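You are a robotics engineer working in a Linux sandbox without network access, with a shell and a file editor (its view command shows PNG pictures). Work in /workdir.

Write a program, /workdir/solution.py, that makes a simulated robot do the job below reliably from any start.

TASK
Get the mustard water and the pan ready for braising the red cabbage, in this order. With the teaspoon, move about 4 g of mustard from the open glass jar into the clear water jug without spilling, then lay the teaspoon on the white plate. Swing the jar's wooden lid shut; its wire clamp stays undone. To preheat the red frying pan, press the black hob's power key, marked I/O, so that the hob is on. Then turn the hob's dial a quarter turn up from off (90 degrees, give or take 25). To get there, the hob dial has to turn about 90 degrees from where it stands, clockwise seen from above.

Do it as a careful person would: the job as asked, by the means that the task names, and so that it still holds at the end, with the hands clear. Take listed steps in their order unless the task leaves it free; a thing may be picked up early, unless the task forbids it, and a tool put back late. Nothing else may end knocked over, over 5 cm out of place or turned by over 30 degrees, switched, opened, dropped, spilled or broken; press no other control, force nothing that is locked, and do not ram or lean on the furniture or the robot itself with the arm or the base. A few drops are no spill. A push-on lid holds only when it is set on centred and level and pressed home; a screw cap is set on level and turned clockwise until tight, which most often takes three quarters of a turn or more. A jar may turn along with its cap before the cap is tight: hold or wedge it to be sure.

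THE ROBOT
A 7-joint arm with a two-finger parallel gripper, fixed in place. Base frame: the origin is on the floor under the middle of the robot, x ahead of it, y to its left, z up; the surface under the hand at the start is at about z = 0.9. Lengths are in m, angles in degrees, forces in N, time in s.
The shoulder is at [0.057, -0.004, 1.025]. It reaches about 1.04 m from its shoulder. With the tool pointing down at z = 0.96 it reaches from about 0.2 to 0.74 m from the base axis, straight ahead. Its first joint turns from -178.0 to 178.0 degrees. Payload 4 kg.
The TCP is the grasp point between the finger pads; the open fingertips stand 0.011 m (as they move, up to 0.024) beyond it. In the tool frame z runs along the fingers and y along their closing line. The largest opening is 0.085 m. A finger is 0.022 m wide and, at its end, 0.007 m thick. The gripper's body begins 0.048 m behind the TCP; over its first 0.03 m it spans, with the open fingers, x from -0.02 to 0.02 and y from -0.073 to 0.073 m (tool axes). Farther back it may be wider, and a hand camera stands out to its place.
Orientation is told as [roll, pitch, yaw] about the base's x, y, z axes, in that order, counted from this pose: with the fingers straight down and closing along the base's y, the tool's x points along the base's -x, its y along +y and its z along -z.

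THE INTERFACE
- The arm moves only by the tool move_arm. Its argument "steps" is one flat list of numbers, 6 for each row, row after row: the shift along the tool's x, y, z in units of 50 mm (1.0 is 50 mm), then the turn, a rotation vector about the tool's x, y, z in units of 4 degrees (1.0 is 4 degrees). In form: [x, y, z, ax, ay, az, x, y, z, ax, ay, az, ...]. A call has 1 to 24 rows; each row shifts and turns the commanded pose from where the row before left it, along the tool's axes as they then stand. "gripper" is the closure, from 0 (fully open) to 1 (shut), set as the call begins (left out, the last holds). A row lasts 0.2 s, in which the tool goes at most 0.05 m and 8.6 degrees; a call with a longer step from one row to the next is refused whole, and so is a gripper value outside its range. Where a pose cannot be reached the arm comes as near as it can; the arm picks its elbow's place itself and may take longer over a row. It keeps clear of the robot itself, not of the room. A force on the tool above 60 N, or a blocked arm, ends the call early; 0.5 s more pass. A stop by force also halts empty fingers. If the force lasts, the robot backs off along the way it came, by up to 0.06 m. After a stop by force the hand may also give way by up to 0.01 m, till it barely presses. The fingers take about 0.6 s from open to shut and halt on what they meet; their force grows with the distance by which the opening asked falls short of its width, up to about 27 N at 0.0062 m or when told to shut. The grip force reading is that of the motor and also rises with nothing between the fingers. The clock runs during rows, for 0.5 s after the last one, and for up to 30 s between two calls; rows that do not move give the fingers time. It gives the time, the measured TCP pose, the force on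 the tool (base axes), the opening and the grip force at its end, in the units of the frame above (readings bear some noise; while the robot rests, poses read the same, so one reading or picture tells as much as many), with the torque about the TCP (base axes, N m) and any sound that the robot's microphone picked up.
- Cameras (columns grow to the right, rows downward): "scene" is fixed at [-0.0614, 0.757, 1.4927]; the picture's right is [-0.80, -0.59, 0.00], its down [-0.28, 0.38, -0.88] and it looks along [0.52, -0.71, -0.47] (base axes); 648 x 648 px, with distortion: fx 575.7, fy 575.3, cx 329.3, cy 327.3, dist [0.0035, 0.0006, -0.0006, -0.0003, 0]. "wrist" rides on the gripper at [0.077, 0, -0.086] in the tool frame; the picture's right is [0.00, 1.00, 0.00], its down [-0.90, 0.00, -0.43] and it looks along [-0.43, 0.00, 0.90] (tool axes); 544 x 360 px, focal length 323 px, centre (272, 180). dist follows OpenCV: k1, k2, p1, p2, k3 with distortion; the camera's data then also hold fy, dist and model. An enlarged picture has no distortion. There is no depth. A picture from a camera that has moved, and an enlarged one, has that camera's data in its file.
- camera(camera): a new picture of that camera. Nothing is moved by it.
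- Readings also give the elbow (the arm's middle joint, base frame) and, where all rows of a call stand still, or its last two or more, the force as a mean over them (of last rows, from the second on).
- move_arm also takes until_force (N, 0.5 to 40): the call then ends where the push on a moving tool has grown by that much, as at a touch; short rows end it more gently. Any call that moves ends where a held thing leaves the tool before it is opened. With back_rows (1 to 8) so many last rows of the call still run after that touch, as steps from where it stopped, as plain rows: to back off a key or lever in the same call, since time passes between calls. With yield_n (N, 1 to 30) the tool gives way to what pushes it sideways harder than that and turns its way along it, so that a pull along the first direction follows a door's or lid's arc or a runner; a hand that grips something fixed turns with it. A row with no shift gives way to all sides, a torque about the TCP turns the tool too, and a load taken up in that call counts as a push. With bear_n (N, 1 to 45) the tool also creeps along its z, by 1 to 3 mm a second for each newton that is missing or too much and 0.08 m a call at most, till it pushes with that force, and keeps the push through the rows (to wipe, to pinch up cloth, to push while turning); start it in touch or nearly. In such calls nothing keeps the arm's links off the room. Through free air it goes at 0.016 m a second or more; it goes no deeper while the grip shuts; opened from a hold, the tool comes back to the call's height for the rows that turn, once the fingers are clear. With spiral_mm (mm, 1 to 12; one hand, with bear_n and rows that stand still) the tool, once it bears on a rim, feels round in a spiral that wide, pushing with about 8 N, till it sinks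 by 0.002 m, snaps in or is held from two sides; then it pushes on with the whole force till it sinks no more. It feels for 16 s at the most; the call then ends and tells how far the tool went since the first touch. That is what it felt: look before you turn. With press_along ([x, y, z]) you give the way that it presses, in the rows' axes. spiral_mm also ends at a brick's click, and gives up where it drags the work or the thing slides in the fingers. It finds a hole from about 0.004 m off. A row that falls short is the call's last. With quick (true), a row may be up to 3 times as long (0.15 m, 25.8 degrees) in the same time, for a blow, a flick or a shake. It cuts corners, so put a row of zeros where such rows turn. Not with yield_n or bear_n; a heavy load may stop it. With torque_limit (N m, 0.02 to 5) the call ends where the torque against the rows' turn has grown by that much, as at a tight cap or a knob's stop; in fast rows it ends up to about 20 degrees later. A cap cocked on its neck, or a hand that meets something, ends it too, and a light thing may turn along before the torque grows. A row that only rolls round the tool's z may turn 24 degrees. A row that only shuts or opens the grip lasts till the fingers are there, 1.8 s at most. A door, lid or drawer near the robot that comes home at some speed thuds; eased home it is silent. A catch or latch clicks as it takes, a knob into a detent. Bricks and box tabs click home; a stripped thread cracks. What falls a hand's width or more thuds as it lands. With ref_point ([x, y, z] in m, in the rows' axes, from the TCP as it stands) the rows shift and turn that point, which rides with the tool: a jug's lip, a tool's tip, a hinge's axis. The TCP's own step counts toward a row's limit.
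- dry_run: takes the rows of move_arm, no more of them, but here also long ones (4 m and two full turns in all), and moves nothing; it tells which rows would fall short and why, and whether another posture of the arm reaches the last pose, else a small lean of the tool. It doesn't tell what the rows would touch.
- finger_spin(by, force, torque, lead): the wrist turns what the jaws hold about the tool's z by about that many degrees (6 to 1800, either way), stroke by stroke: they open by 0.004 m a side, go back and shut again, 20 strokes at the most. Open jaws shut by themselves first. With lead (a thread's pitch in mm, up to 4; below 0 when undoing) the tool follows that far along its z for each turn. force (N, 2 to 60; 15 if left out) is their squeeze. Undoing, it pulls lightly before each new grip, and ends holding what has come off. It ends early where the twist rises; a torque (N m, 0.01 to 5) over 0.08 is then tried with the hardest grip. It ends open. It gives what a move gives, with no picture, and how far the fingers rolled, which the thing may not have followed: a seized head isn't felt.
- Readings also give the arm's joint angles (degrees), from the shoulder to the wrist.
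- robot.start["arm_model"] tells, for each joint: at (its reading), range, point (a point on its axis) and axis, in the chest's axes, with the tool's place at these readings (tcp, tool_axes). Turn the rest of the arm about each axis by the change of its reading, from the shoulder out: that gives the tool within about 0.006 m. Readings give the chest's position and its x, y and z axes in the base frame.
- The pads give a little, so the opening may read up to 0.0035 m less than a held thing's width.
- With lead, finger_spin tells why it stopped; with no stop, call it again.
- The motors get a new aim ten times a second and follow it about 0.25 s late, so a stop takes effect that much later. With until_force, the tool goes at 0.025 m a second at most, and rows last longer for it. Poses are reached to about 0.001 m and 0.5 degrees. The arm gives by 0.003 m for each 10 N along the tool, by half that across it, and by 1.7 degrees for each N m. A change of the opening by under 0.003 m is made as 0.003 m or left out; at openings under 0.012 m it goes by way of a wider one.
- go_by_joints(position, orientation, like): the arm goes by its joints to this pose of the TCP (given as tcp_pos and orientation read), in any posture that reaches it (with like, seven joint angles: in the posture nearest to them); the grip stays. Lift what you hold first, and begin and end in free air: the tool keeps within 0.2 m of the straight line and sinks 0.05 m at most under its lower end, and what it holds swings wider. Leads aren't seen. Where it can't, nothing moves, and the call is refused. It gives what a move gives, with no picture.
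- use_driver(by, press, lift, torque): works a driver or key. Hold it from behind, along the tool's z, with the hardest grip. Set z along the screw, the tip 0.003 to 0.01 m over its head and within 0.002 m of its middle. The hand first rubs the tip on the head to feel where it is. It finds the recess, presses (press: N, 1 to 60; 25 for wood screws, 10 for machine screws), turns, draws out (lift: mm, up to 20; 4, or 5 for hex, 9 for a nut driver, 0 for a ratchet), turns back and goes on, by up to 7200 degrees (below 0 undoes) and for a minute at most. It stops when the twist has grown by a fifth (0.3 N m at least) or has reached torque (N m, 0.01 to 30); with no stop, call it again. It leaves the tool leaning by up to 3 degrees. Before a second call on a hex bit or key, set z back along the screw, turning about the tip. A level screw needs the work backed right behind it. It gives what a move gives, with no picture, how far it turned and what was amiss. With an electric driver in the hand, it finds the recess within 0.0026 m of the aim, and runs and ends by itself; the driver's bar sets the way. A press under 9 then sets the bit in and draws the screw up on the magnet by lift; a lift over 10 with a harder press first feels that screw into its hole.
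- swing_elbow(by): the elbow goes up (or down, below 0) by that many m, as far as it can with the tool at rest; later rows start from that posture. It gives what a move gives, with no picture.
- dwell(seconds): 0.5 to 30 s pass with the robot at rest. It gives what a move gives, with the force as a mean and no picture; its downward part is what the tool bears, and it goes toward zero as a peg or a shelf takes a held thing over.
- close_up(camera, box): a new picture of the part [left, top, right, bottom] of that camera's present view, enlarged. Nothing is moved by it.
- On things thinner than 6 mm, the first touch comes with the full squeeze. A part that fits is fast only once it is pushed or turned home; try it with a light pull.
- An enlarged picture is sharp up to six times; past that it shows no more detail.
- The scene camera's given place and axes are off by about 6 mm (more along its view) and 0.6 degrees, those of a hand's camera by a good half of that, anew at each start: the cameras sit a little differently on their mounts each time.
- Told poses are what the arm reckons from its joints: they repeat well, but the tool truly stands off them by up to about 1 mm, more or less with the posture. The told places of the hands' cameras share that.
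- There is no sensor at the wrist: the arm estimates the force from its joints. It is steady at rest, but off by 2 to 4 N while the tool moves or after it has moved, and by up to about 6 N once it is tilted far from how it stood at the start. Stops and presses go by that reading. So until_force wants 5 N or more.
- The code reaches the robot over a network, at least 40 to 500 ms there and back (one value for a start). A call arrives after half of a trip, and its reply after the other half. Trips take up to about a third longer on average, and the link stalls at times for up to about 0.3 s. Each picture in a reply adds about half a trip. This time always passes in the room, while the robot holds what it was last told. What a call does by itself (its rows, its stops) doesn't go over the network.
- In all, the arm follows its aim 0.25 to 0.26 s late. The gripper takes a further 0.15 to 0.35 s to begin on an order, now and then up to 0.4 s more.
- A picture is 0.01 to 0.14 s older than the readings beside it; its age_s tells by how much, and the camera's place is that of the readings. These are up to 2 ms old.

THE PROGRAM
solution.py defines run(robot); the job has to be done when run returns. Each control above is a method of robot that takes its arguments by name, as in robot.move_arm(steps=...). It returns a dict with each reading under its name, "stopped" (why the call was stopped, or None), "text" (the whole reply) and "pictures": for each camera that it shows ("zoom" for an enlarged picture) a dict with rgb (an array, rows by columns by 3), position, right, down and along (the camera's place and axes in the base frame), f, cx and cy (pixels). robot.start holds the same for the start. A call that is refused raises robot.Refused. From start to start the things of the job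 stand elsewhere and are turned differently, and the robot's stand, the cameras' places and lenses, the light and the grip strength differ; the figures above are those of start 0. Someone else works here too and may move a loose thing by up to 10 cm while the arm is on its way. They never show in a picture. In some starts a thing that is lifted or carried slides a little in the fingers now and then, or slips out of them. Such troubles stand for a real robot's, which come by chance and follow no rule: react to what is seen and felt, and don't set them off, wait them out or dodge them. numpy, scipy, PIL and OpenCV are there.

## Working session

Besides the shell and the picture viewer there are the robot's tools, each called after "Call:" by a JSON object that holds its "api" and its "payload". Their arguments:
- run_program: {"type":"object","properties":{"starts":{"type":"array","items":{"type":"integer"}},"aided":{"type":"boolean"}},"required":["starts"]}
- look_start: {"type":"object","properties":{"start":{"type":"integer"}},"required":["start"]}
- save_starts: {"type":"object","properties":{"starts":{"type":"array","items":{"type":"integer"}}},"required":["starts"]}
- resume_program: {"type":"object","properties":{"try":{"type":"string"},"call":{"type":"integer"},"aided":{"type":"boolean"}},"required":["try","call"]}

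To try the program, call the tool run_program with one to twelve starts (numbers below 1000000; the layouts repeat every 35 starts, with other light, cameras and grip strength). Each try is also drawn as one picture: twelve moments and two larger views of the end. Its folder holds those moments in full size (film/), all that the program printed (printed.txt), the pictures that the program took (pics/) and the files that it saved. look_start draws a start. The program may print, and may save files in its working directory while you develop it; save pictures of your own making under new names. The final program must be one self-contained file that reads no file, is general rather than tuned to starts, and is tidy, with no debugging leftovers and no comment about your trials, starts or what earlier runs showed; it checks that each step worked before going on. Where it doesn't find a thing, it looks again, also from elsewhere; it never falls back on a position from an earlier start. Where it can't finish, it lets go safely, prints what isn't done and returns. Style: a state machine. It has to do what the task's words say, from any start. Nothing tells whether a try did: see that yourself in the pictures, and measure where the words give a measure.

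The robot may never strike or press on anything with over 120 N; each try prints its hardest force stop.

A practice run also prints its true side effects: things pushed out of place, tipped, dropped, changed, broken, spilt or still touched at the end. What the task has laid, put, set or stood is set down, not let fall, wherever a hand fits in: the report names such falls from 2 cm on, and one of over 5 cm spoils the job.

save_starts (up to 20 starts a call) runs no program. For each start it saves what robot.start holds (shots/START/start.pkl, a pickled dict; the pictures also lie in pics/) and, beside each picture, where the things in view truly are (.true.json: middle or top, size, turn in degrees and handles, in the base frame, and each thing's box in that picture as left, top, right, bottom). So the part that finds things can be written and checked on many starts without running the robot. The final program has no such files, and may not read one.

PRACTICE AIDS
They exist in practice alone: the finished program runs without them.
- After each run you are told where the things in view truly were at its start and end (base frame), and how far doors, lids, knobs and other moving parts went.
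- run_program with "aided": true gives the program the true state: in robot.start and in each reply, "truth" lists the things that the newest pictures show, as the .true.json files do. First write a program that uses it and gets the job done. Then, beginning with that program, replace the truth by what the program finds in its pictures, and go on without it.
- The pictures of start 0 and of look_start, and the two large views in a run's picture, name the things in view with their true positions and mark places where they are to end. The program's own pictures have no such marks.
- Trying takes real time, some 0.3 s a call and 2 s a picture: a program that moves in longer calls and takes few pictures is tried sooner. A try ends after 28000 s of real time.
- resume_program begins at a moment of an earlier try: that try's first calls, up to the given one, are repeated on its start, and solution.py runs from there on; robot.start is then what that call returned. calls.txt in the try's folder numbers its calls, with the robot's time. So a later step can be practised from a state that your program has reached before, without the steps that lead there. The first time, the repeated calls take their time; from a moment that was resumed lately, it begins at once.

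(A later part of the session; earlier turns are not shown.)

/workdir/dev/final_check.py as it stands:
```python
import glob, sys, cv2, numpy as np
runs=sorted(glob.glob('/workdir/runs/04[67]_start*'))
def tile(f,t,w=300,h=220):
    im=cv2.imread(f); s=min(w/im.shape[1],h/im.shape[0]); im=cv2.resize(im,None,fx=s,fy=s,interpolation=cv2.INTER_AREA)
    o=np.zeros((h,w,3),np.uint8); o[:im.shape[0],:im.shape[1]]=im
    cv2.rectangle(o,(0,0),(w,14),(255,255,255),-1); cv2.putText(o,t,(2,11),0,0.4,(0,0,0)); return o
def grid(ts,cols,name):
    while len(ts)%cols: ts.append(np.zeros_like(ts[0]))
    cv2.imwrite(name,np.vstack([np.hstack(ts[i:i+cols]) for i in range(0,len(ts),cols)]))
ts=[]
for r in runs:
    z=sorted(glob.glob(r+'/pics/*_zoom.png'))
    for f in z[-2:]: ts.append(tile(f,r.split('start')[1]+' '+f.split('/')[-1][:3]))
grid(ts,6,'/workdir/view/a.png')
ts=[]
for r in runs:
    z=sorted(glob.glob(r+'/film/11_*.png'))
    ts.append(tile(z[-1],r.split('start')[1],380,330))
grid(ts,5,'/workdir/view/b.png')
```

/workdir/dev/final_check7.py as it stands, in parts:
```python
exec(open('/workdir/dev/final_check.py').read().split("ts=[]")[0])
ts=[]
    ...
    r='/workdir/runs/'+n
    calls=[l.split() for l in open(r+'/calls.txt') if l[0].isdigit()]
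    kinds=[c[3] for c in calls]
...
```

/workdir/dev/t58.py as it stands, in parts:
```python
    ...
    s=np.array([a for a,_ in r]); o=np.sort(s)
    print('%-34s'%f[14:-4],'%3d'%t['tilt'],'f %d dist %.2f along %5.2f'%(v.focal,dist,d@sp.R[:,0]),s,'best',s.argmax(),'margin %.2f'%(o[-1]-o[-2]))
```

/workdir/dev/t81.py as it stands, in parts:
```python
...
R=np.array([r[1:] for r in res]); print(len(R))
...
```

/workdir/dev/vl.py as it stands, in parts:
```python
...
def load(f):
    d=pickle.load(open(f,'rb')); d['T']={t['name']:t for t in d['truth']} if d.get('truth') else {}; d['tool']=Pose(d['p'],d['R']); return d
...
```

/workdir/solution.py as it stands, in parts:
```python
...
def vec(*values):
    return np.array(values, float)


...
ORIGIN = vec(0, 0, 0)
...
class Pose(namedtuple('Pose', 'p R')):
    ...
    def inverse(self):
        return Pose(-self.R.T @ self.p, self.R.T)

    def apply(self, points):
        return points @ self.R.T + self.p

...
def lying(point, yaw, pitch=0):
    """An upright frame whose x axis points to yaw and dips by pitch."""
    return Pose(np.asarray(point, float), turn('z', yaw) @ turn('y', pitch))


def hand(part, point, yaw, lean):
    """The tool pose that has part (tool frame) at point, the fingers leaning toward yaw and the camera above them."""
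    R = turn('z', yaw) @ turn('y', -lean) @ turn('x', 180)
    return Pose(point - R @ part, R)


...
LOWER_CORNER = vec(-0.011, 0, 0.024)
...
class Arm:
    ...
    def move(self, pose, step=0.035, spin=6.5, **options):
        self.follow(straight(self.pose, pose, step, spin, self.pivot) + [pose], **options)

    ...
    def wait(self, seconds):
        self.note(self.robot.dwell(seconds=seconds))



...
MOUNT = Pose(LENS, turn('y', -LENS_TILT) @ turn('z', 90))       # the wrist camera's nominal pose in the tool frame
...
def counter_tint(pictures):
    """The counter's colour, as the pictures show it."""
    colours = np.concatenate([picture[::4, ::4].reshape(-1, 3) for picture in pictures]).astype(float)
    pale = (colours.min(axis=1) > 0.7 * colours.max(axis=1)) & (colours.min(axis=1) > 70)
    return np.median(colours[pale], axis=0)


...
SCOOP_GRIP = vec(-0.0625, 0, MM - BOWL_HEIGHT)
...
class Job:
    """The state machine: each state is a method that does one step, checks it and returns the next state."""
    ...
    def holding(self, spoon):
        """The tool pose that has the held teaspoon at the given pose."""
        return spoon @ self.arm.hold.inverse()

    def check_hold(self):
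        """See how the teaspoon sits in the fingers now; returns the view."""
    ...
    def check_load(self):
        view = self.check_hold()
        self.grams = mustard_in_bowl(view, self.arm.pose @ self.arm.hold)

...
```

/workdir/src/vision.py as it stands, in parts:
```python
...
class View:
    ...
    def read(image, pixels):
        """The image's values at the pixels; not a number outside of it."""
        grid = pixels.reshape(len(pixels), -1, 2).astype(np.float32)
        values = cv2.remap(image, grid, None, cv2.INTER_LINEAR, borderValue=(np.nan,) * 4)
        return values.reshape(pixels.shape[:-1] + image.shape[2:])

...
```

View /workdir/view/a.png

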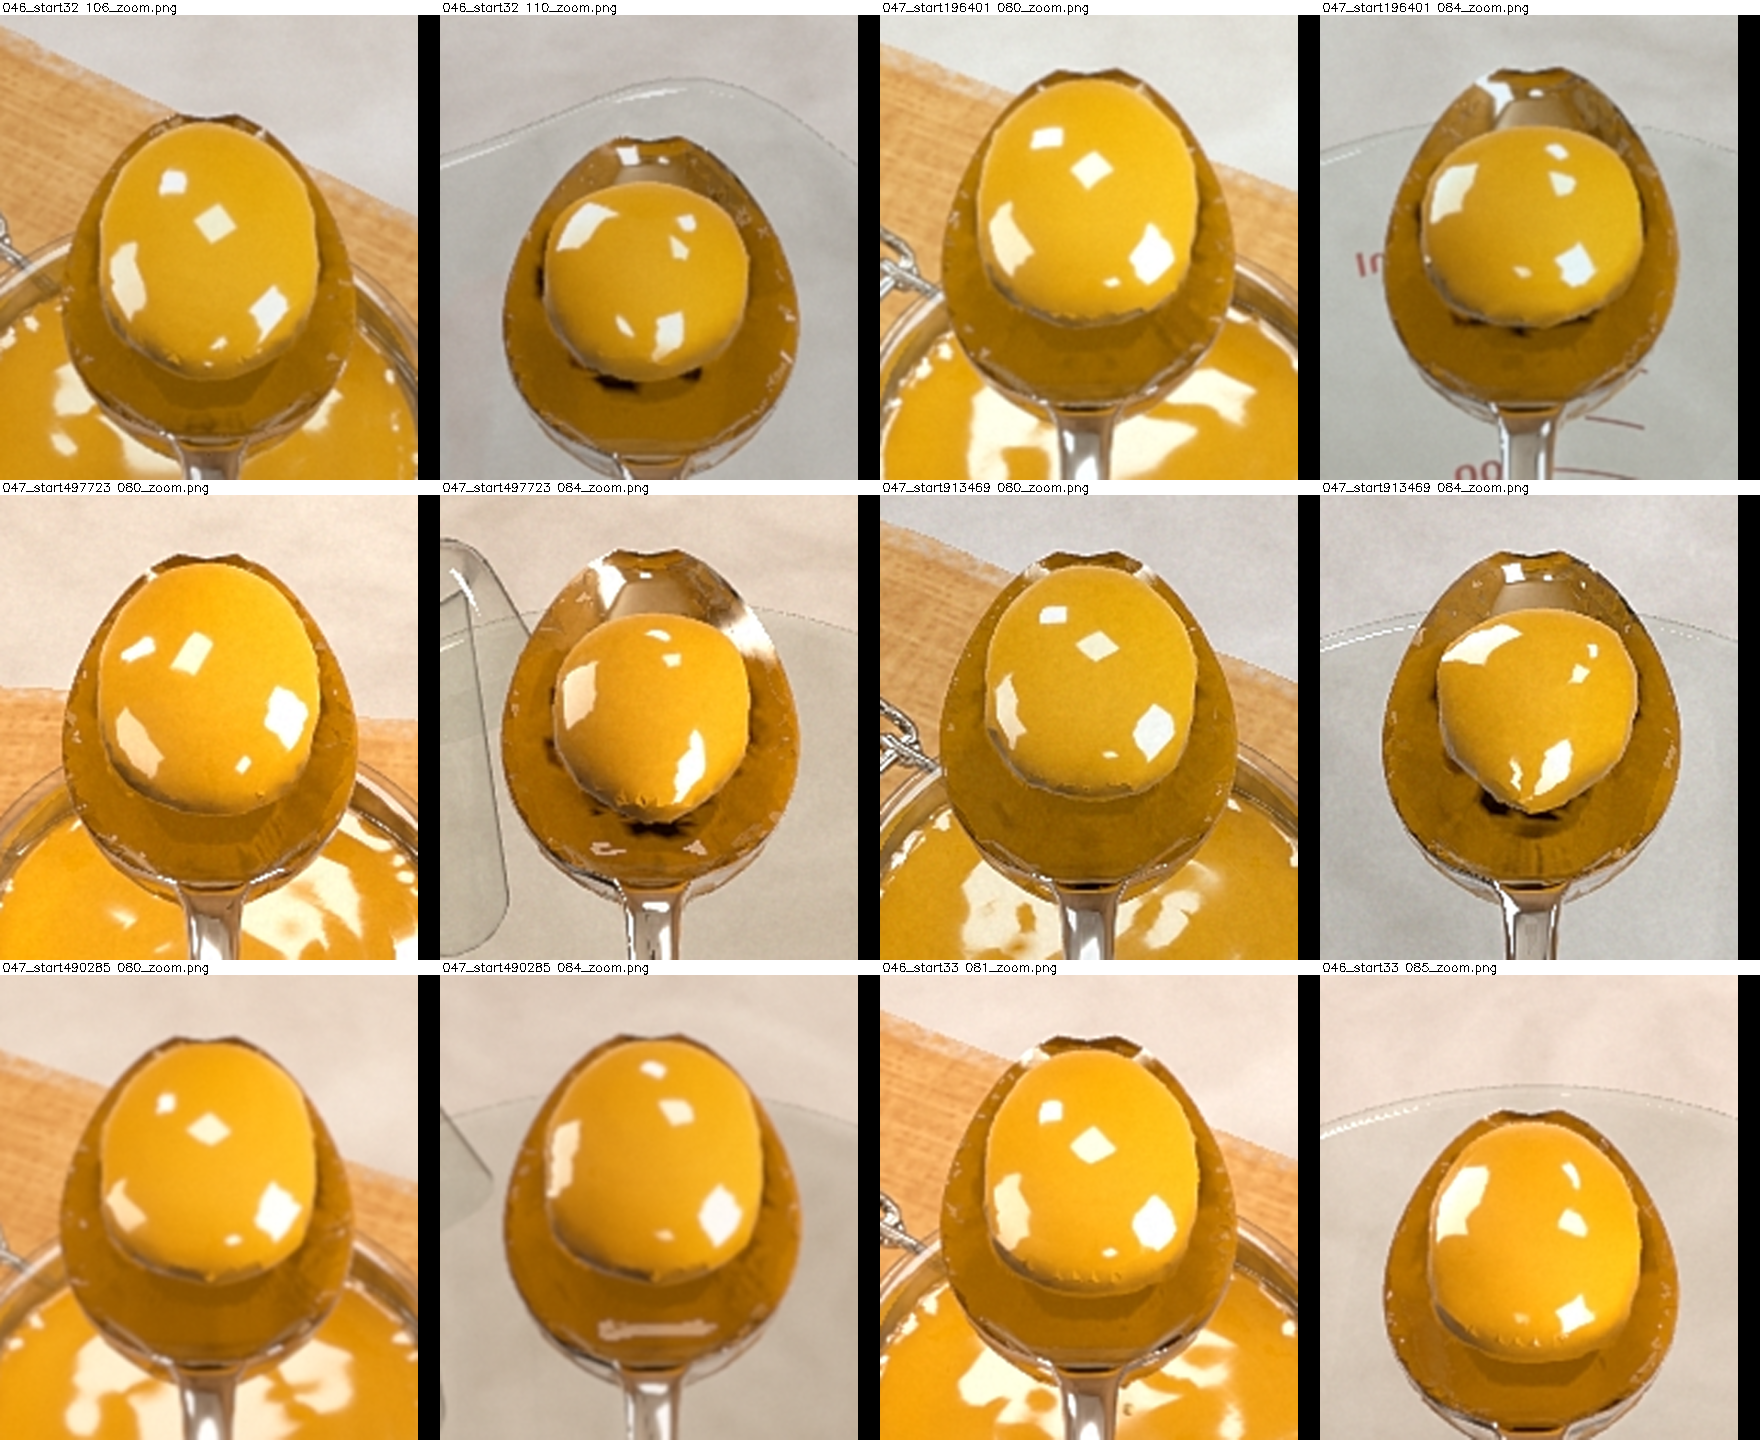

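```bash
cd /workdir && cp solution.py final_047.py && cat build.sh && cat dev/hook.py && cat dev/x_loaded.py && sed -n 1080,1147p solution.py && sed -n 237,350p solution.py
```

```text
#!/bin/sh
cd /workdir && cat src/base.py src/vision.py src/job.py "$@" > solution.py && python -m py_compile solution.py && wc -l solution.py

# ---- development hook
import pickle, time, functools, traceback
np.set_printoptions(precision=4, suppress=True, linewidth=200)
LOG = open('log.txt', 'w'); TRUTH = {}; DEV = dict(n=0, state='', t=0, fresh=[])
def log(*a): print(*a, file=LOG, flush=True)
def learn(r):
    DEV['t'] = r.get('t', DEV['t']); DEV['fresh'] = [t['name'] for t in r.get('truth') or []]
    for t in r.get('truth') or []:
        old = TRUTH.get(t['name'])
        if old and apart(old['centre'], t['centre']) > 0.004 and t['name'] in ('clip-top mustard jar', 'water jug', 'side plate', 'glass hob', 'red frying pan', 'silicone turner', 'hot dog bun'): log('MOVED', t['name'], old['centre'], t['centre'], old.get('yaw'), t.get('yaw'))
        TRUTH[t['name']] = t
class Spy:
    def __init__(s, robot): s.r = robot; s.start = robot.start; s.Refused = robot.Refused; learn(robot.start)
    def __getattr__(s, name):
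        def call(**k):
            try: r = getattr(s.r, name)(**k)
            except s.Refused as e: log('  REFUSED', name, e); raise
            learn(r)
            if name not in ('camera', 'close_up'):
                log('    %s t %.1f' % (name[:4], r['t']), r['tcp_pos'], 'q', [int(q) for q in r['joint angles']], 'w', r['width'], 'F', r['force'], r['stopped'] or '', [l for l in r['text'].split('\n') if 'heard' in l or 'short' in l] or '')
            return r
        return call
def true_pose(fn):
    try:
        if 'spoon' in fn: t = TRUTH['teaspoon']; return lying(vec(*t['centre']), t['yaw'], t['tilt']) @ Pose(vec(0.0475, 0, 0.0026), np.eye(3))
        if 'jug' in fn: t = TRUTH['water jug']; return lying(vec(*t['centre']) - 0.0148 * heading(t['yaw']), 0)
        if 'plate' in fn: return lying(vec(*TRUTH['side plate']['centre']), 0)
        if 'panel' in fn: k = vec(*TRUTH['hob power key']['centre']); d = vec(*TRUTH['hob dial']['pivot']); return lying((k + d) / 2, angle_of(d - k))
        return lying(vec(*TRUTH['clip-top mustard jar']['centre']), angle_of(TRUTH['wooden jar lid']['axis']) - 90)
    except KeyError: return None
def spied(name):
    f = globals()[name]
    def g(*a):
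        t0 = time.process_time(); r = f(*a); dt = time.process_time() - t0
        if isinstance(r, tuple):
            P = a[1] @ r[1] if name == 'fit_held_spoon' else r[1]; Q = true_pose(name)
            err = 'err %s %.1f' % (((P.p - Q.p) * 1000).round(1)[:3 if 'held' in name else 2], wrap(P.yaw - Q.yaw)) if Q else ''
            extra = 'hold %s pitch %.1f corner %.1f' % ((r[1].p * 1000).round(1), -np.degrees(np.arcsin(P.R[2, 0])), r[1].inverse().apply(LOWER_CORNER)[0] * 1000) if 'held' in name else ''
            log('  %s %.2f' % (name, r[0]), P.p.round(4), '%.1f' % P.yaw, err, extra, '(%.1fs)' % dt)
        else: log('  %s' % name, r)
        return r
    globals()[name] = g
for _n in 'spot_spoon spot_jar spot_jug fit_jug spot_plate spot_panel fit_spoon fit_held_spoon fit_jar find_open_lid fit_shut_lid fit_panel mustard_in_bowl mustard_shows display_lit dial_angle'.split(): spied(_n)
for _k, _v in KINDS.items(): KINDS[_k] = _v._replace(spot=globals()[_v.spot.__name__], fit=_v.fit and globals()[_v.fit.__name__])
_rest = fit_rest
def fit_rest(view, spoon):
    r = _rest(view, spoon); d = spoon.p - view.eye.p; d /= np.linalg.norm(d)
    log('  rest %s %.2f along %.2f tilt %s' % (r[2], r[0], d @ spoon.R[:, 0], TRUTH.get('teaspoon', {}).get('tilt'))); return r
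_shot = Scene.shot
def shot(s, point=None, size=None):
    pic, tool, width = _shot(s, point, size); DEV['n'] += 1; name = '%02d_%s' % (DEV['n'], DEV['state'])
    pickle.dump(dict(pic=pic, p=tool.p, R=tool.R, truth=list(TRUTH.values()), fresh=DEV['fresh'], width=width, hold=s.arm.hold and tuple(s.arm.hold), mount=s.mount and tuple(s.mount), tint=s.tint), open(name + '.pkl', 'wb'))
    log('  pic', name, size or ''); return pic, tool, width
Scene.shot = shot
def staged(name):
    f = getattr(Job, name)
    @functools.wraps(f)
    def g(s, *a):
        if name != 'recover': DEV['state'] = name
        log('STATE', name, 't', DEV['t'])
        try: return f(s, *a)
        except Exception as e: log('TROUBLE', name, repr(e) if isinstance(e, s.troubles) else traceback.format_exc()); raise
    setattr(Job, name, g)
STATES = 'look_around take_spoon turn_spoon flip_spoon level_spoon put_spoon_back reach_jar scoop carry pour lay_spoon check_plate shut_lid check_lid check_hob press_key turn_dial recover give_up'.split()
for _n in STATES: staged(_n)
def run(robot):
    Job(Spy(robot)).run(); log('END', DEV['t'], 'cpu', time.process_time())

# first start: give up over the jug with a full spoon; second: put the full spoon back and go on
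_carry = Job.carry
@functools.wraps(_carry)
def carry(s):
    r = _carry(s)
    if not DEV.get('did'):
        DEV['did'] = 1
        if s.scene.places['jug'].p[1] > 0.15: s.visits[s.carry] = 99; return s.carry
        return s.put_spoon_back
    return r
Job.carry = carry
class Job:
    """The state machine: each state is a method that does one step, checks it and returns the next state."""

    PATIENCE = 12                                # so often a state may be entered

    def __init__(self, robot):
        self.arm = Arm(robot)
        self.scene = Scene(self.arm)
        self.troubles = (Trouble, robot.Refused)
        self.visits = Counter()
        self.fall_back = {self.turn_spoon: self.take_spoon, self.flip_spoon: self.take_spoon,
                          self.level_spoon: self.take_spoon, self.scoop: self.reach_jar,
                          self.press_key: self.check_hob, self.turn_dial: self.check_hob}
        self.yaw = None                          # of the teaspoon in the jar
        self.drain = 31                          # the pitch at which the bowl leaves the mustard: steeper holds less
        self.grams = 0.0                         # of mustard in the teaspoon, as last seen
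        self.dial = None                         # how far the dial stands from off
        self.todo = {'mustard': 'the mustard is not in the jug', 'teaspoon': 'the teaspoon is not on the plate',
                     'lid': 'the jar is not shut', 'key': 'the hob is not on', 'dial': 'the dial is not turned up'}

    def run(self):
        state = self.look_around
        while state is not None and self.visits[state] < self.PATIENCE:
            state = self.attempt(state)
        if self.todo:
            self.give_up()
        print('Not done: %s.' % '; '.join(self.todo.values()) if self.todo else 'All done.')

    def attempt(self, state):
        self.visits[state] += 1
        try:
            return state()
        except self.troubles as trouble:
            print('%s: %s' % (state.__name__, trouble))
            return self.recover(state)

    def recover(self, state):
        """Back out of whatever the hand was at, and tell where to go on."""
        arm = self.arm
        state = self.fall_back.get(state, state)
        if arm.hold is not None and not self.grips_spoon():
            self.scene.places['teaspoon'], arm.hold = self.below_hold(COUNTER + BOWL_HEIGHT), None
            state, self.grams = self.take_spoon, 0.0
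        anew = state == self.take_spoon
        try:
            if arm.hold is None:
                arm.grip(max(0.0, 0.8 - arm.width / 0.085))
                arm.rise()
                arm.grip(0.0)
            else:
                if arm.pose.p[2] < TRAVEL_HEIGHT:
                    arm.lift(0.04, step=0.008)
                    arm.wait(2)
                self.check_hold()
        except self.troubles as trouble:
            print('recover: %s' % trouble)
            anew = True
        return self.put_spoon_back if anew and arm.hold is not None else state

    def give_up(self):
        """Set the teaspoon down if it is held, and take the hand out of the way."""
        for _ in range(3):
            if self.arm.hold is not None:
                self.attempt(self.put_spoon_back)
        self.recover(None)

    # -- handling the teaspoon

class Arm:
    """The robot's moves, told as poses in the base frame."""

    ROWS = 24

    def __init__(self, robot):
        self.robot = robot
        self.chain = Chain(robot.start)
        self.hold = None                         # the pose in the tool frame of the teaspoon, while it is held
        self.hemmed_in = False                   # a move fell short, and the direct ways may be blocked
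        self.note(robot.start)

    @property
    def pivot(self):
        return ORIGIN if self.hold is None else self.hold.p

    def note(self, reply):
        R = Rotation.from_euler('xyz', reply['orientation'], degrees=True).as_matrix() @ TOOL_DOWN
        self.pose = Pose(np.array(reply['tcp_pos'], float), R)
        self.width, self.joints, self.stopped = reply['width'], np.array(reply['joint angles']), reply['stopped']

    def steps(self, poses):
        moves = [a.inverse() @ b for a, b in zip([self.pose, *poses], poses)]
        rows = [np.r_[move.p / 0.05, Rotation.from_matrix(move.R).as_rotvec(degrees=True) / 4] for move in moves]
        return np.concatenate(rows).tolist()

    def is_at(self, pose, within, degrees):
        return np.linalg.norm(self.pose.p - pose.p) < within and angle_between(self.pose.R, pose.R) < degrees

    def follow(self, poses, **options):
        """Run through the poses, 0.2 s each."""
        for first in range(0, len(poses), self.ROWS):
            part = poses[first:first + self.ROWS]
            self.note(self.robot.move_arm(steps=self.steps(part), **options))
            if self.stopped:
                raise Trouble('the arm did not get there: %s' % self.stopped)
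            if not self.is_at(part[-1], 8 * MM, 1.8):
                self.hemmed_in = True
                raise Trouble('the arm fell short')

    def move(self, pose, step=0.035, spin=6.5, **options):
        self.follow(straight(self.pose, pose, step, spin, self.pivot) + [pose], **options)

    def lift(self, by, step=0.015):
        self.move(self.pose.shifted(by * UP), step)

    def settle(self, pose):
        """Take out what is left of the error after a move."""
        if not self.is_at(pose, 0.5 * MM, 0.4):
            self.move(pose)

    def ease(self, pose, obstacles=()):
        return self.chain.ease(posture(pose), obstacles)

    def ease_along(self, poses, joints, obstacles=()):
        return min(self.chain.ease(then, obstacles) for then in self.chain.track(joints, poses))

    def way_to(self, pose, step=0.04, spin=6.5):
        return around(self.pose, pose, step, spin, self.pivot, self.joints[6])

    def rise(self, z=TRAVEL_HEIGHT, **options):
        if self.pose.p[2] < z - 5 * MM:
            self.move(overhead(self.pose, z), **options)

    def go_by_joints(self, pose):
        """Tell whether the joints have a way to the pose, and take it."""
        orientation = Rotation.from_matrix(pose.R @ TOOL_DOWN).as_euler('xyz', degrees=True)
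        try:
            self.note(self.robot.go_by_joints(position=pose.p.tolist(), orientation=orientation.tolist(),
                                              like=posture(pose).tolist()))
        except self.robot.Refused:
            return False
        if self.stopped:
            raise Trouble('the arm did not get there: %s' % self.stopped)
        return True

    def unfold(self):
        """Go by the joints to a high pose from which the ways are open."""
        side, z = bearing(self.pose.p), TRAVEL_HEIGHT + 0.1 + np.linalg.norm(self.pivot)
        self.go_by_joints(hand(ORIGIN, at_height(SHOULDER + 0.42 * heading(side), z), side, 10))
        self.hemmed_in = False

    def travel(self, pose):
        """Go over the things and down to pose; by the joints where the direct way would leave the arm ill placed."""
        height = TRAVEL_HEIGHT + max(0, *(-(R @ self.pivot)[2] for R in (self.pose.R, pose.R)))
        self.rise(height)
        if self.hemmed_in:
            self.unfold()
        above = overhead(pose, height)
        poses = self.way_to(above) + straight(above, pose, 0.03, 6)
        postures = self.chain.track(self.joints, poses)
        if min(map(self.chain.ease, postures)) > -0.1 and np.abs(postures[-1] - posture(pose)).max() < 40:
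            self.follow(poses + [pose])
            return
        height = TRAVEL_HEIGHT + 0.05 + np.linalg.norm(self.pivot)
        self.rise(height)
        above = overhead(pose, height)
        if not self.go_by_joints(above):
            self.unfold()
            if not self.go_by_joints(above):
                self.follow(self.way_to(above))
        self.move(pose, step=0.03)

    def touch(self, way, force=6):
        """Go slowly along way until the tool meets something; tell whether it did."""
        poses = straight(self.pose, self.pose.shifted(way), max(2.5 * MM, np.linalg.norm(way) / 23), 1)
        self.note(self.robot.move_arm(steps=self.steps(poses), until_force=force))
        return bool(self.stopped)

    def grip(self, closure, rows=5):
        self.note(self.robot.move_arm(steps=[0.0] * 6 * rows, gripper=closure))

    def wait(self, seconds):
        self.note(self.robot.dwell(seconds=seconds))
```

```bash
cd /workdir && cat > dev/final_check8.py <<'EOF'
exec(open('/workdir/dev/final_check.py').read().split("ts=[]")[0])
import json
for r in runs:
    calls=[l.split() for l in open(r+'/calls.txt') if l[0].isdigit()]
    kinds=[c[3] for c in calls]
    cu=[i for i,k in enumerate(kinds) if k=='close_up']
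    z=sorted(glob.glob(r+'/pics/*_zoom.png'))
    after=[cu.index(i) for i in cu if kinds[i-1]=='dwell']
    full=after[-2]
    a,b=[json.load(open(z[k][:-4]+'.json')) for k in (full,full+1)]
    yaw=lambda j: np.degrees(np.arctan2(j['along'][1],j['along'][0]))
    print('%7s'%r.split('start')[1],'call',calls[cu[full]][0],np.diff([float(c[1]) for c in calls[cu[full]:cu[full+1]+1]]).round(1),'dist %.2f'%np.linalg.norm(np.subtract(a['position'],b['position'])),'yaw %.0f -> %.0f'%(yaw(a),yaw(b)),a['position'],b['position'])
EOF
python3 dev/final_check8.py
```

```text
     30 call 44 [6.4 2.1 0.1] dist 0.38 yaw 55 -> 70 [0.6336, 0.1574, 1.1689] [0.3887, -0.1339, 1.2103]
     31 call 43 [6.4 1.6 0.1] dist 0.35 yaw 42 -> 97 [0.564, 0.275, 1.1679] [0.3385, 0.0102, 1.2095]
     32 call 86 [6.3 0.8 0.1] dist 0.30 yaw 51 -> 97 [0.5801, 0.3121, 1.1692] [0.4076, 0.0657, 1.2095]
     33 call 64 [6.3 1.6 0.1] dist 0.37 yaw 54 -> 92 [0.5812, 0.261, 1.1696] [0.3437, -0.0161, 1.2108]
     34 call 64 [6.4 1.6 0.2] dist 0.36 yaw 53 -> 98 [0.6295, 0.3078, 1.1658] [0.3962, 0.0432, 1.2073]
 174007 call 62 [6.7 2.1 0.2] dist 0.39 yaw 47 -> 76 [0.6203, 0.218, 1.1684] [0.3706, -0.0777, 1.2102]
 194238 call 62 [6.4 2.5 0.2] dist 0.41 yaw 34 -> 73 [0.5553, 0.1889, 1.1688] [0.2751, -0.1036, 1.2105]
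 196401 call 63 [6.1 1.8 0. ] dist 0.37 yaw 54 -> 85 [0.5821, 0.2606, 1.1686] [0.3751, -0.0432, 1.2092]
 422792 call 63 [6.3 1.4 0.2] dist 0.35 yaw 42 -> 88 [0.6147, 0.2228, 1.1682] [0.348, 0.0005, 1.2095]
 448997 call 95 [6.2 1.  0.1] dist 0.28 yaw 42 -> 96 [0.5637, 0.2746, 1.1668] [0.2949, 0.198, 1.2086]
 486927 call 62 [6.4 1.8 0.1] dist 0.37 yaw 43 -> 91 [0.5652, 0.2733, 1.169] [0.3449, -0.0166, 1.2112]
 490285 call 63 [6.4 3.6 0.2] dist 0.50 yaw 51 -> 70 [0.6281, 0.2613, 1.1682] [0.3153, -0.1202, 1.2091]
 497723 call 63 [6.4 2.4 0.1] dist 0.40 yaw 35 -> 73 [0.5515, 0.1833, 1.1659] [0.2725, -0.1072, 1.2081]
 516512 call 65 [6.3 3.6 0.1] dist 0.18 yaw 45 -> 159 [0.5674, 0.2714, 1.1671] [0.3922, 0.2718, 1.2103]
 783102 call 75 [6.7 2.3 0.5] dist 0.26 yaw -2 -> -87 [0.5372, 0.1574, 1.1706] [0.3243, 0.0153, 1.2116]
 885311 call 45 [6.4 1.1 0.1] dist 0.33 yaw 48 -> 91 [0.6222, 0.2151, 1.1686] [0.3869, -0.0105, 1.2105]
 913469 call 63 [6.2 0.8 0.1] dist 0.29 yaw 56 -> 105 [0.5866, 0.3052, 1.1679] [0.3949, 0.0904, 1.2106]
```

```bash
cd /workdir && cat > dev/x_heap.py <<'EOF'

def run(robot):
    job = Job(robot); arm, scene = job.arm, job.scene
    scene.mount = MOUNT
    scene.tint = counter_tint([robot.camera(camera='wrist')['pictures']['wrist']['rgb']])
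    sp = lying(ORIGIN, 0)
    arm.hold = hand(LOWER_CORNER, sp.apply(SCOOP_GRIP), 0, 62).inverse() @ sp
    job.check_hold(); job.check_hold()
    def read(tag):
        job.check_load(); s = arm.pose @ arm.hold
        print(tag, '%.2f g' % job.grams, 'pitch %.1f' % -np.degrees(np.arcsin(s.R[2, 0])), flush=True)
    read('at once'); arm.wait(3); read('3 s'); arm.wait(10); read('13 s')
    s = arm.pose @ arm.hold
    for pitch in (8, 15, 22, 28):
        arm.move(job.holding(lying(s.p, s.yaw, pitch)), step=0.01, spin=3); arm.wait(2); read('tipped %d' % pitch)
        arm.move(job.holding(lying(s.p, s.yaw, 0)), step=0.01, spin=3); arm.wait(1); read('level again')
    for k in range(1, 5):
        arm.move(job.holding(lying(s.p + k * vec(0.04, 0.06, 0), s.yaw, 0)), step=0.01); arm.wait(1)
        robot.camera(camera='wrist')
EOF
./build.sh dev/x_heap.py; sed -n 506,517p solution.py
```

```text
1587 solution.py


def counter_tint(pictures):
    """The counter's colour, as the pictures show it."""
    colours = np.concatenate([picture[::4, ::4].reshape(-1, 3) for picture in pictures]).astype(float)
    pale = (colours.min(axis=1) > 0.7 * colours.max(axis=1)) & (colours.min(axis=1) > 70)
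    return np.median(colours[pale], axis=0)


Area = namedtuple('Area', 'centre half ruled_out', defaults=[()])
```

Call:
{"api": "resume_program", "payload": {"try": "047_start196401", "call": 66}}

```text
start 196401: the program ran to its end; ended at 213 s after 44 calls; force stops 0; side effects: spilled 4 ml or g; teaspoon is still touched; something was spilt; picture: runs/048_start196401/film.png
truly, at the start (base frame, m): teaspoon middle [0.232, 0.254, 0.907], turned 92.0 degrees; clip-top mustard jar middle [0.65, 0.351, 0.957], turned -76.0 degrees; water jug middle [0.367, 0.073, 0.972], turned 175.0 degrees; side plate middle [0.351, -0.226, 0.91], turned 76.0 degrees; wooden jar lid middle [0.67, 0.272, 1.022], turned to 125.0 degrees (shut 0.0, open 125.0); hob power key middle [0.587, -0.145, 0.952], slid to -0.0 (shut 0.0, open 0.002); hob dial middle [0.587, -0.335, 0.965], turned to 0.0 degrees (shut 0.0, open 235.0); heap of mustard middle [0.595, 0.294, 0.927]; little mustard dish middle [0.595, 0.293, 0.918], turned -92.0 degrees; wire clamp lever middle [0.637, 0.401, 1.017], turned to 155.0 degrees (shut 0.0, open 155.0); frankfurter sausage middle [0.65, 0.247, 0.927]; hot dog bun middle [0.656, 0.24, 0.931]; wire clamp loop middle [0.634, 0.413, 1.006], turned to 235.0 degrees (shut 0.0, open 235.0); wire clamp bow middle [0.63, 0.427, 1.007], slid to -0.0 (shut 0.0, open 0.009)
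truly, at the end (base frame, m): teaspoon middle [0.54, 0.265, 1.084], turned 83.0 degrees; clip-top mustard jar middle [0.65, 0.351, 0.957], turned -76.0 degrees; water jug middle [0.367, 0.073, 0.972], turned 175.0 degrees; side plate middle [0.351, -0.226, 0.91], turned 76.0 degrees; wooden jar lid middle [0.67, 0.272, 1.022], turned to 125.0 degrees (shut 0.0, open 125.0); hob power key middle [0.587, -0.145, 0.952], slid to -0.0 (shut 0.0, open 0.002); heap of mustard middle [0.595, 0.294, 0.927]; little mustard dish middle [0.595, 0.293, 0.918], turned -92.0 degrees; hot dog bun middle [0.656, 0.24, 0.931]; frankfurter sausage middle [0.65, 0.247, 0.927]; wire clamp lever middle [0.637, 0.401, 1.017], turned to 154.6 degrees (shut 0.0, open 155.0); wire clamp loop middle [0.634, 0.413, 1.006], turned to 235.0 degrees (shut 0.0, open 235.0); wire clamp bow middle [0.63, 0.427, 1.007], slid to -0.0 (shut 0.0, open 0.009); burlap cloth middle [0.664, 0.329, 0.901], its own corners [[0.467, 0.436, 0.901], [0.617, 0.109, 0.901], [0.862, 0.222, 0.901], [0.715, 0.55, 0.901]], 100% lying open; silicone turner middle [0.647, -0.015, 0.908], turned 180.0 degrees; red cabbage shred middle [0.891, 0.038, 0.954], turned 126.0 degrees
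truly, parts that move: wooden jar lid turns from 0 (shut) to 125 (open) degrees: 125 at the start, 125 to 125 on the way, 125 at the end; hob power key slides from 0 (shut) to 2 (open) mm: -0 at the start, -0 to -0 on the way, -0 at the end; hob dial turns from 0 (shut) to 235 (open) degrees: 0 at the start, 0 to 0 on the way, 0 at the end; wire clamp lever turns from 0 (shut) to 155 (open) degrees: 155 at the start, 154.6 to 155 on the way, 154.6 at the end; wire clamp loop turns from 0 (shut) to 235 (open) degrees: 235 at the start, 235 to 235 on the way, 235 at the end; wire clamp bow slides from 0 (shut) to 9 (open) mm: -0 at the start, -0 to -0 on the way, -0 at the end
at once 3.05 g pitch 2.4
3 s 2.93 g pitch 1.7
13 s 3.11 g pitch 2.1
tipped 8 3.12 g pitch 7.4
level again 2.96 g pitch -0.3
tipped 15 3.27 g pitch 16.0
level again 2.94 g pitch -0.8
tipped 22 3.34 g pitch 22.2
level again 3.06 g pitch -0.8
tipped 28 3.43 g pitch 28.6
level again 3.33 g pitch 0.7
```

```bash
cd /workdir && cp final_047.py solution.py && cat > dev/final_check9.py <<'EOF'
exec(open('/workdir/dev/final_check.py').read().split("ts=[]")[0])
r=sys.argv[1]
fs=sorted(glob.glob(r+'/pics/*.png'))
print([f.split('/')[-1] for f in fs])
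w=[f for f in fs if 'wrist' in f][-4:]
grid([cv2.resize(tile(f,f.split('/')[-1],544,360),None,fx=1.7,fy=1.7,interpolation=cv2.INTER_CUBIC) for f in w],2,'/workdir/view/a.png')
ts=[]
for f in [f for f in fs if 'zoom' in f][-11:]:
    im=cv2.imread(f); h,w=im.shape[:2]; im=im[int(h*.12):int(h*.68),int(w*.34):int(w*.66)]
    im=cv2.resize(im,None,fx=2,fy=2,interpolation=cv2.INTER_CUBIC)
    cv2.imwrite('/tmp/t.png',im); ts.append(tile('/tmp/t.png',f.split('/')[-1],300,350))
grid(ts,6,'/workdir/view/b.png')
EOF
python3 dev/final_check9.py runs/048_start196401
```

```text
['085_zoom.png', '086_wrist.png', '087_zoom.png', '088_zoom.png', '089_zoom.png', '092_zoom.png', '095_zoom.png', '098_zoom.png', '101_zoom.png', '105_zoom.png', '108_zoom.png', '112_zoom.png', '115_zoom.png', '119_zoom.png', '122_zoom.png', '126_wrist.png', '129_wrist.png', '132_wrist.png', '136_wrist.png']
```

View /workdir/view/a.png

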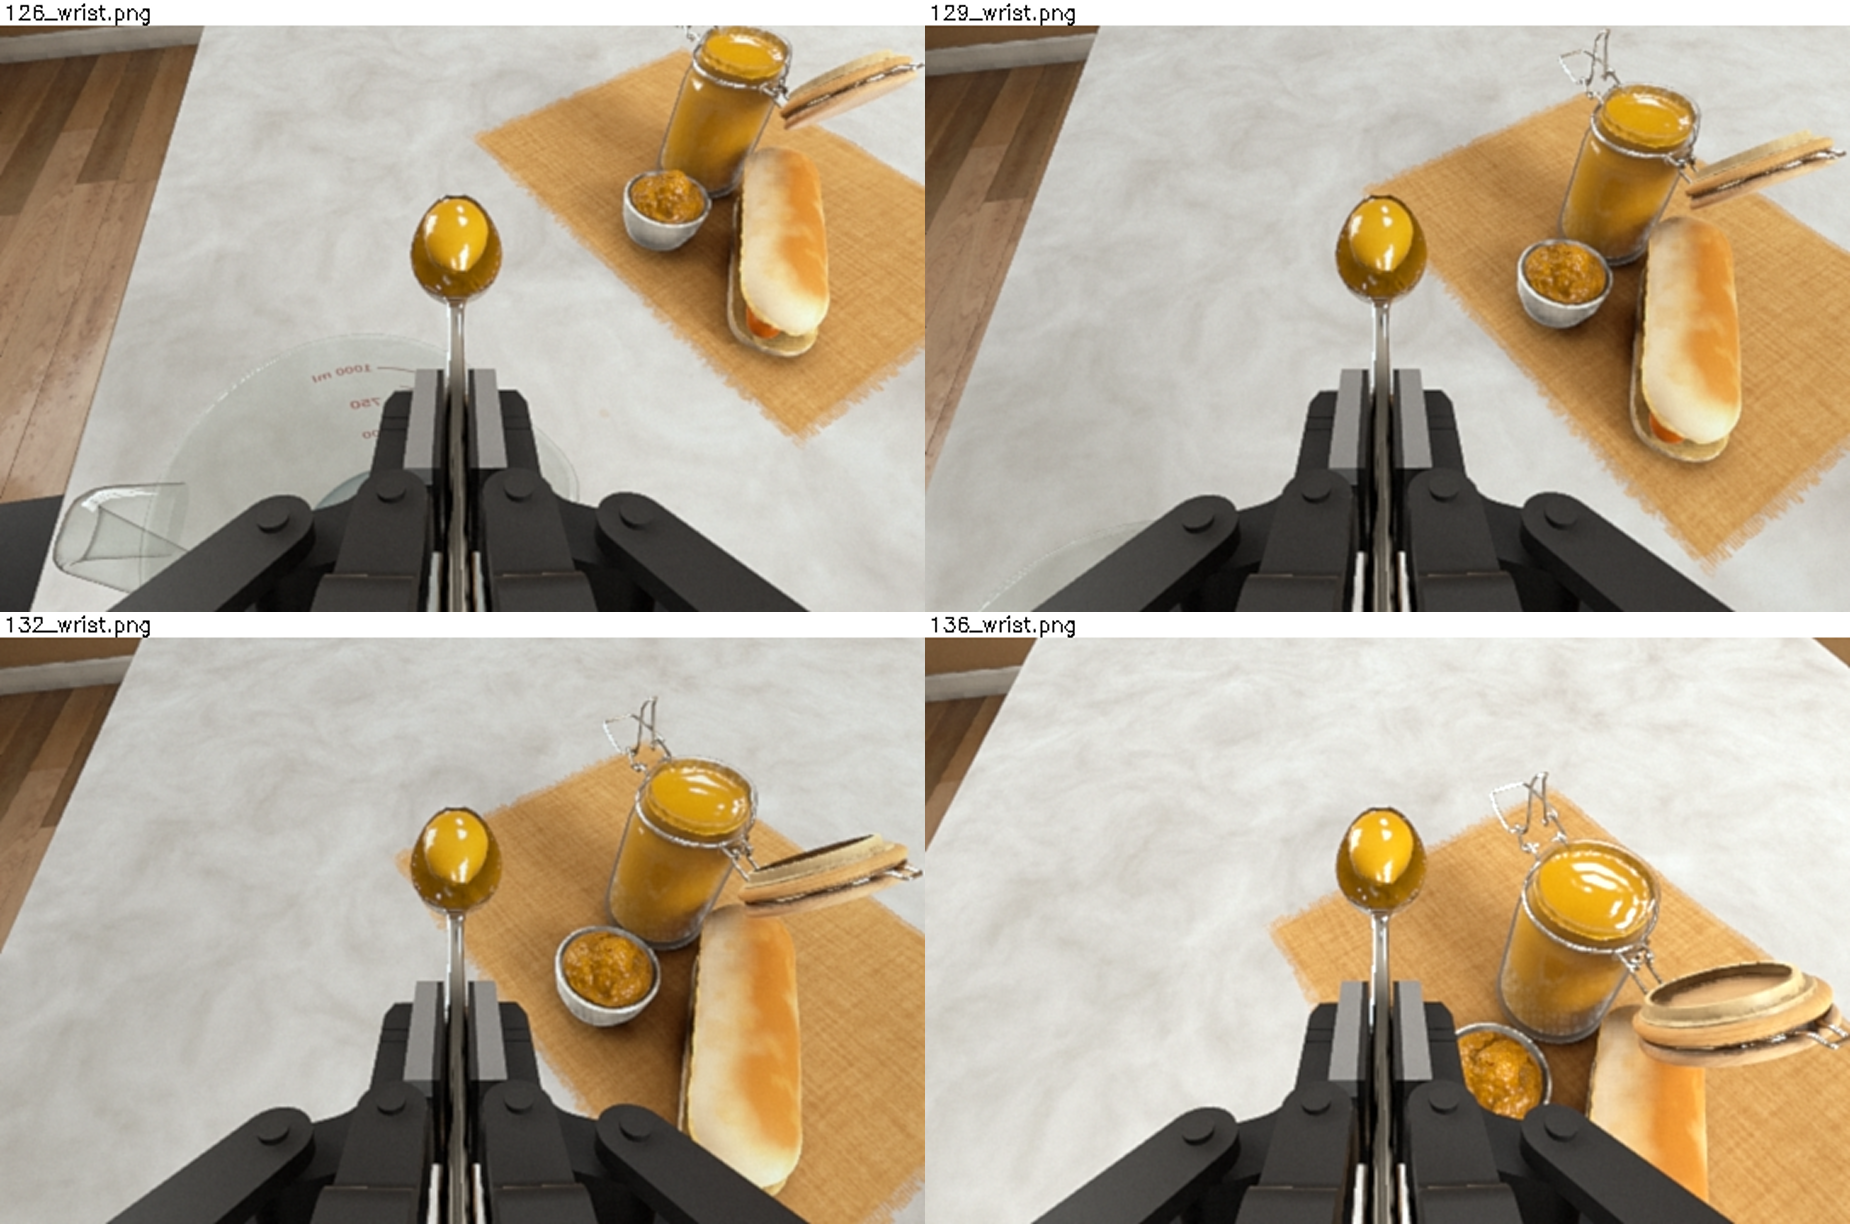

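View /workdir/view/b.png

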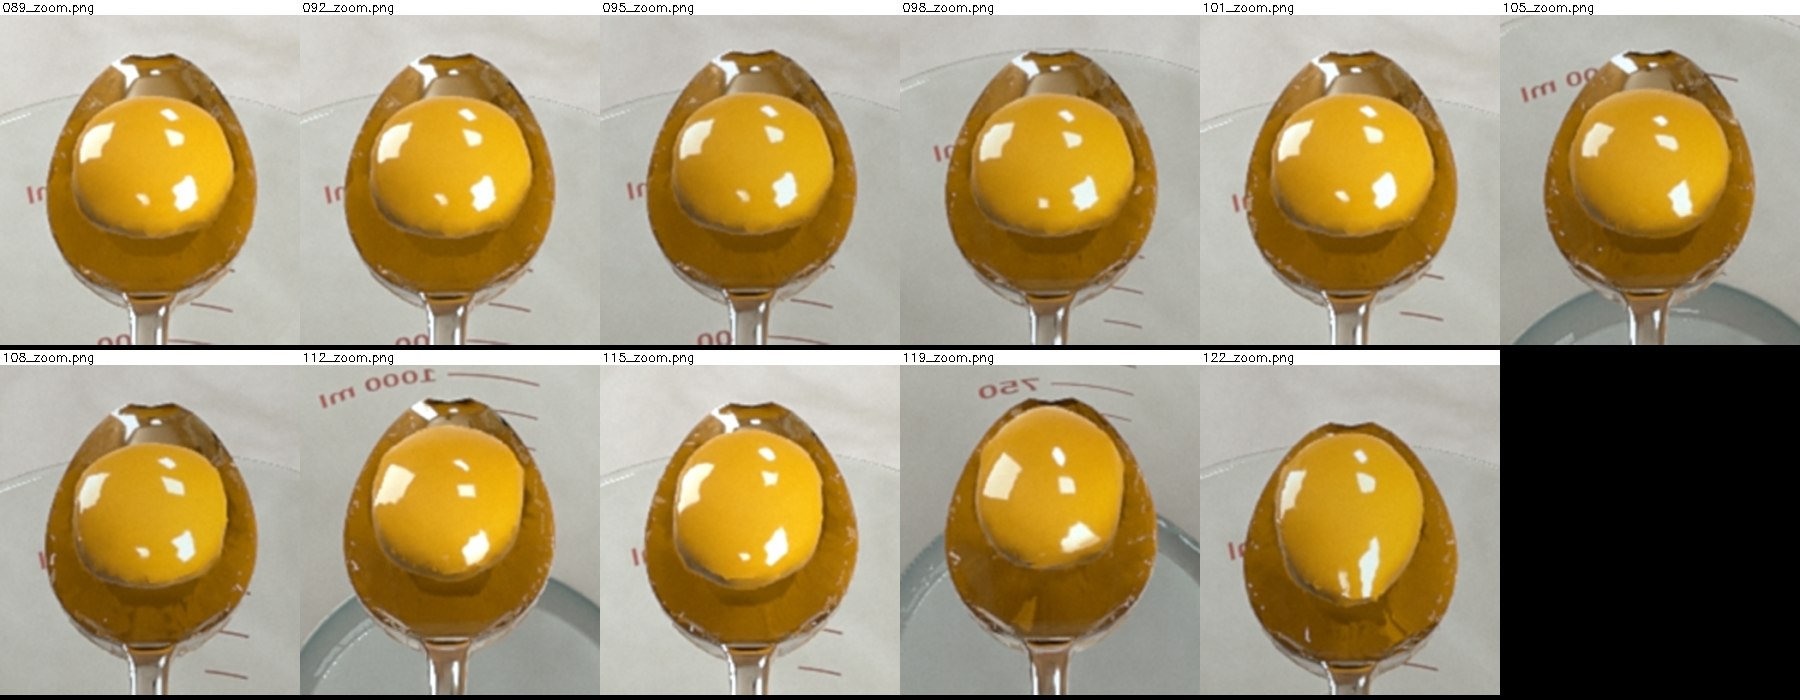

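```bash
cd /workdir && cat > solution.py <<'EOF'
def run(robot):
    robot.camera(camera='wrist')
    robot.close_up(camera='wrist', box=[272, 0, 544, 180])
    robot.close_up(camera='wrist', box=[272, 110, 544, 290])
EOF
```

```text
(no output)
```

Call:
{"api": "resume_program", "payload": {"try": "047_start913469", "call": 66}}

```text
start 913469: the program ran to its end; ended at 137 s after 3 calls; force stops 0; side effects: spilled 4 ml or g; teaspoon is still touched; something was spilt; picture: runs/049_start913469/film.png
truly, at the start (base frame, m): teaspoon middle [0.372, 0.604, 0.907], turned 148.0 degrees; clip-top mustard jar middle [0.65, 0.401, 0.957], turned -76.0 degrees; water jug middle [0.378, 0.202, 0.972], turned 1.0 degrees; side plate middle [0.4, -0.192, 0.91], turned -25.0 degrees; wooden jar lid middle [0.67, 0.322, 1.022], turned to 125.0 degrees (shut 0.0, open 125.0); hob power key middle [0.587, -0.095, 0.952], slid to -0.0 (shut 0.0, open 0.002); hob dial middle [0.587, -0.285, 0.965], turned to 0.0 degrees (shut 0.0, open 235.0)
truly, at the end (base frame, m): teaspoon middle [0.377, 0.156, 1.086], turned 104.0 degrees; clip-top mustard jar middle [0.65, 0.401, 0.957], turned -76.0 degrees; water jug middle [0.378, 0.202, 0.972], turned 1.0 degrees; side plate middle [0.4, -0.192, 0.91], turned -25.0 degrees; wooden jar lid middle [0.67, 0.322, 1.022], turned to 125.0 degrees (shut 0.0, open 125.0); hob power key middle [0.587, -0.095, 0.952], slid to -0.0 (shut 0.0, open 0.002); hob dial middle [0.587, -0.285, 0.965], turned to 0.0 degrees (shut 0.0, open 235.0); silicone turner middle [0.648, 0.035, 0.908], turned 180.0 degrees; heap of mustard middle [0.595, 0.344, 0.927]; little mustard dish middle [0.595, 0.343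, 0.918], turned -92.0 degrees; hot dog bun middle [0.656, 0.29, 0.931]; frankfurter sausage middle [0.65, 0.297, 0.927]; utensil drawer middle [0.406, 0.3, 0.768], slid to 0.0 (shut 0.0, open 0.34); wire clamp lever middle [0.637, 0.451, 1.017], turned to 154.5 degrees (shut 0.0, open 155.0); burlap cloth middle [0.664, 0.379, 0.901], its own corners [[0.467, 0.486, 0.901], [0.617, 0.159, 0.901], [0.862, 0.272, 0.901], [0.715, 0.6, 0.901]], 100% lying open; wire clamp loop middle [0.634, 0.463, 1.006], turned to 235.0 degrees (shut 0.0, open 235.0)
truly, parts that move: wooden jar lid turns from 0 (shut) to 125 (open) degrees: 125 at the start, 125 to 125 on the way, 125 at the end; hob power key slides from 0 (shut) to 2 (open) mm: -0 at the start, -0 to -0 on the way, -0 at the end; hob dial turns from 0 (shut) to 235 (open) degrees: 0 at the start, 0 to 0 on the way, 0 at the end; wire clamp lever turns from 0 (shut) to 155 (open) degrees: 155 at the start, 154.5 to 155 on the way, 154.5 at the end; wire clamp loop turns from 0 (shut) to 235 (open) degrees: 235 at the start, 235 to 235 on the way, 235 at the end; wire clamp bow slides from 0 (shut) to 9 (open) mm: -0 at the start, -0 to -0 on the way, -0 at the end; utensil drawer slides from 0 (shut) to 340 (open) mm: 0 at the start, 0 to 0 on the way, 0 at the end
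```

Call:
{"api": "resume_program", "payload": {"try": "047_start497723", "call": 66}}

```text
start 497723: the program ran to its end; ended at 142 s after 3 calls; force stops 0; side effects: spilled 4 ml or g; teaspoon is still touched; something was spilt; picture: runs/050_start497723/film.png
truly, at the start (base frame, m): teaspoon middle [0.388, 0.424, 0.907], turned -56.0 degrees; clip-top mustard jar middle [0.65, 0.251, 0.957], turned -76.0 degrees; water jug middle [0.307, 0.021, 0.972], turned 95.0 degrees; side plate middle [0.347, -0.275, 0.91], turned 161.0 degrees; wooden jar lid middle [0.67, 0.172, 1.022], turned to 125.0 degrees (shut 0.0, open 125.0); hob power key middle [0.587, -0.245, 0.952], slid to -0.0 (shut 0.0, open 0.002); hob dial middle [0.587, -0.435, 0.965], turned to 0.0 degrees (shut 0.0, open 235.0)
truly, at the end (base frame, m): teaspoon middle [0.292, -0.04, 1.084], turned 71.0 degrees; clip-top mustard jar middle [0.65, 0.251, 0.957], turned -76.0 degrees; water jug middle [0.307, 0.021, 0.972], turned 95.0 degrees; side plate middle [0.347, -0.275, 0.91], turned 161.0 degrees; wooden jar lid middle [0.67, 0.172, 1.022], turned to 125.0 degrees (shut 0.0, open 125.0); hob power key middle [0.587, -0.245, 0.952], slid to -0.0 (shut 0.0, open 0.002); hob dial middle [0.587, -0.435, 0.965], turned to 0.0 degrees (shut 0.0, open 235.0); silicone turner middle [0.647, -0.115, 0.908], turned -180.0 degrees; heap of mustard middle [0.595, 0.194, 0.927]; little mustard dish middle [0.595, 0.193, 0.918], turned -92.0 degrees
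truly, parts that move: wooden jar lid turns from 0 (shut) to 125 (open) degrees: 125 at the start, 125 to 125 on the way, 125 at the end; hob power key slides from 0 (shut) to 2 (open) mm: -0 at the start, -0 to -0 on the way, -0 at the end; hob dial turns from 0 (shut) to 235 (open) degrees: 0 at the start, 0 to 0 on the way, 0 at the end; wire clamp lever turns from 0 (shut) to 155 (open) degrees: 155 at the start, 154.3 to 155 on the way, 154.3 at the end; wire clamp bow slides from 0 (shut) to 9 (open) mm: -0 at the start, -0 to -0 on the way, -0 at the end; wire clamp loop turns from 0 (shut) to 235 (open) degrees: 235 at the start, 235 to 235 on the way, 235 at the end; utensil drawer slides from 0 (shut) to 340 (open) mm: 0 at the start, 0 to 0 on the way, 0 at the end
```

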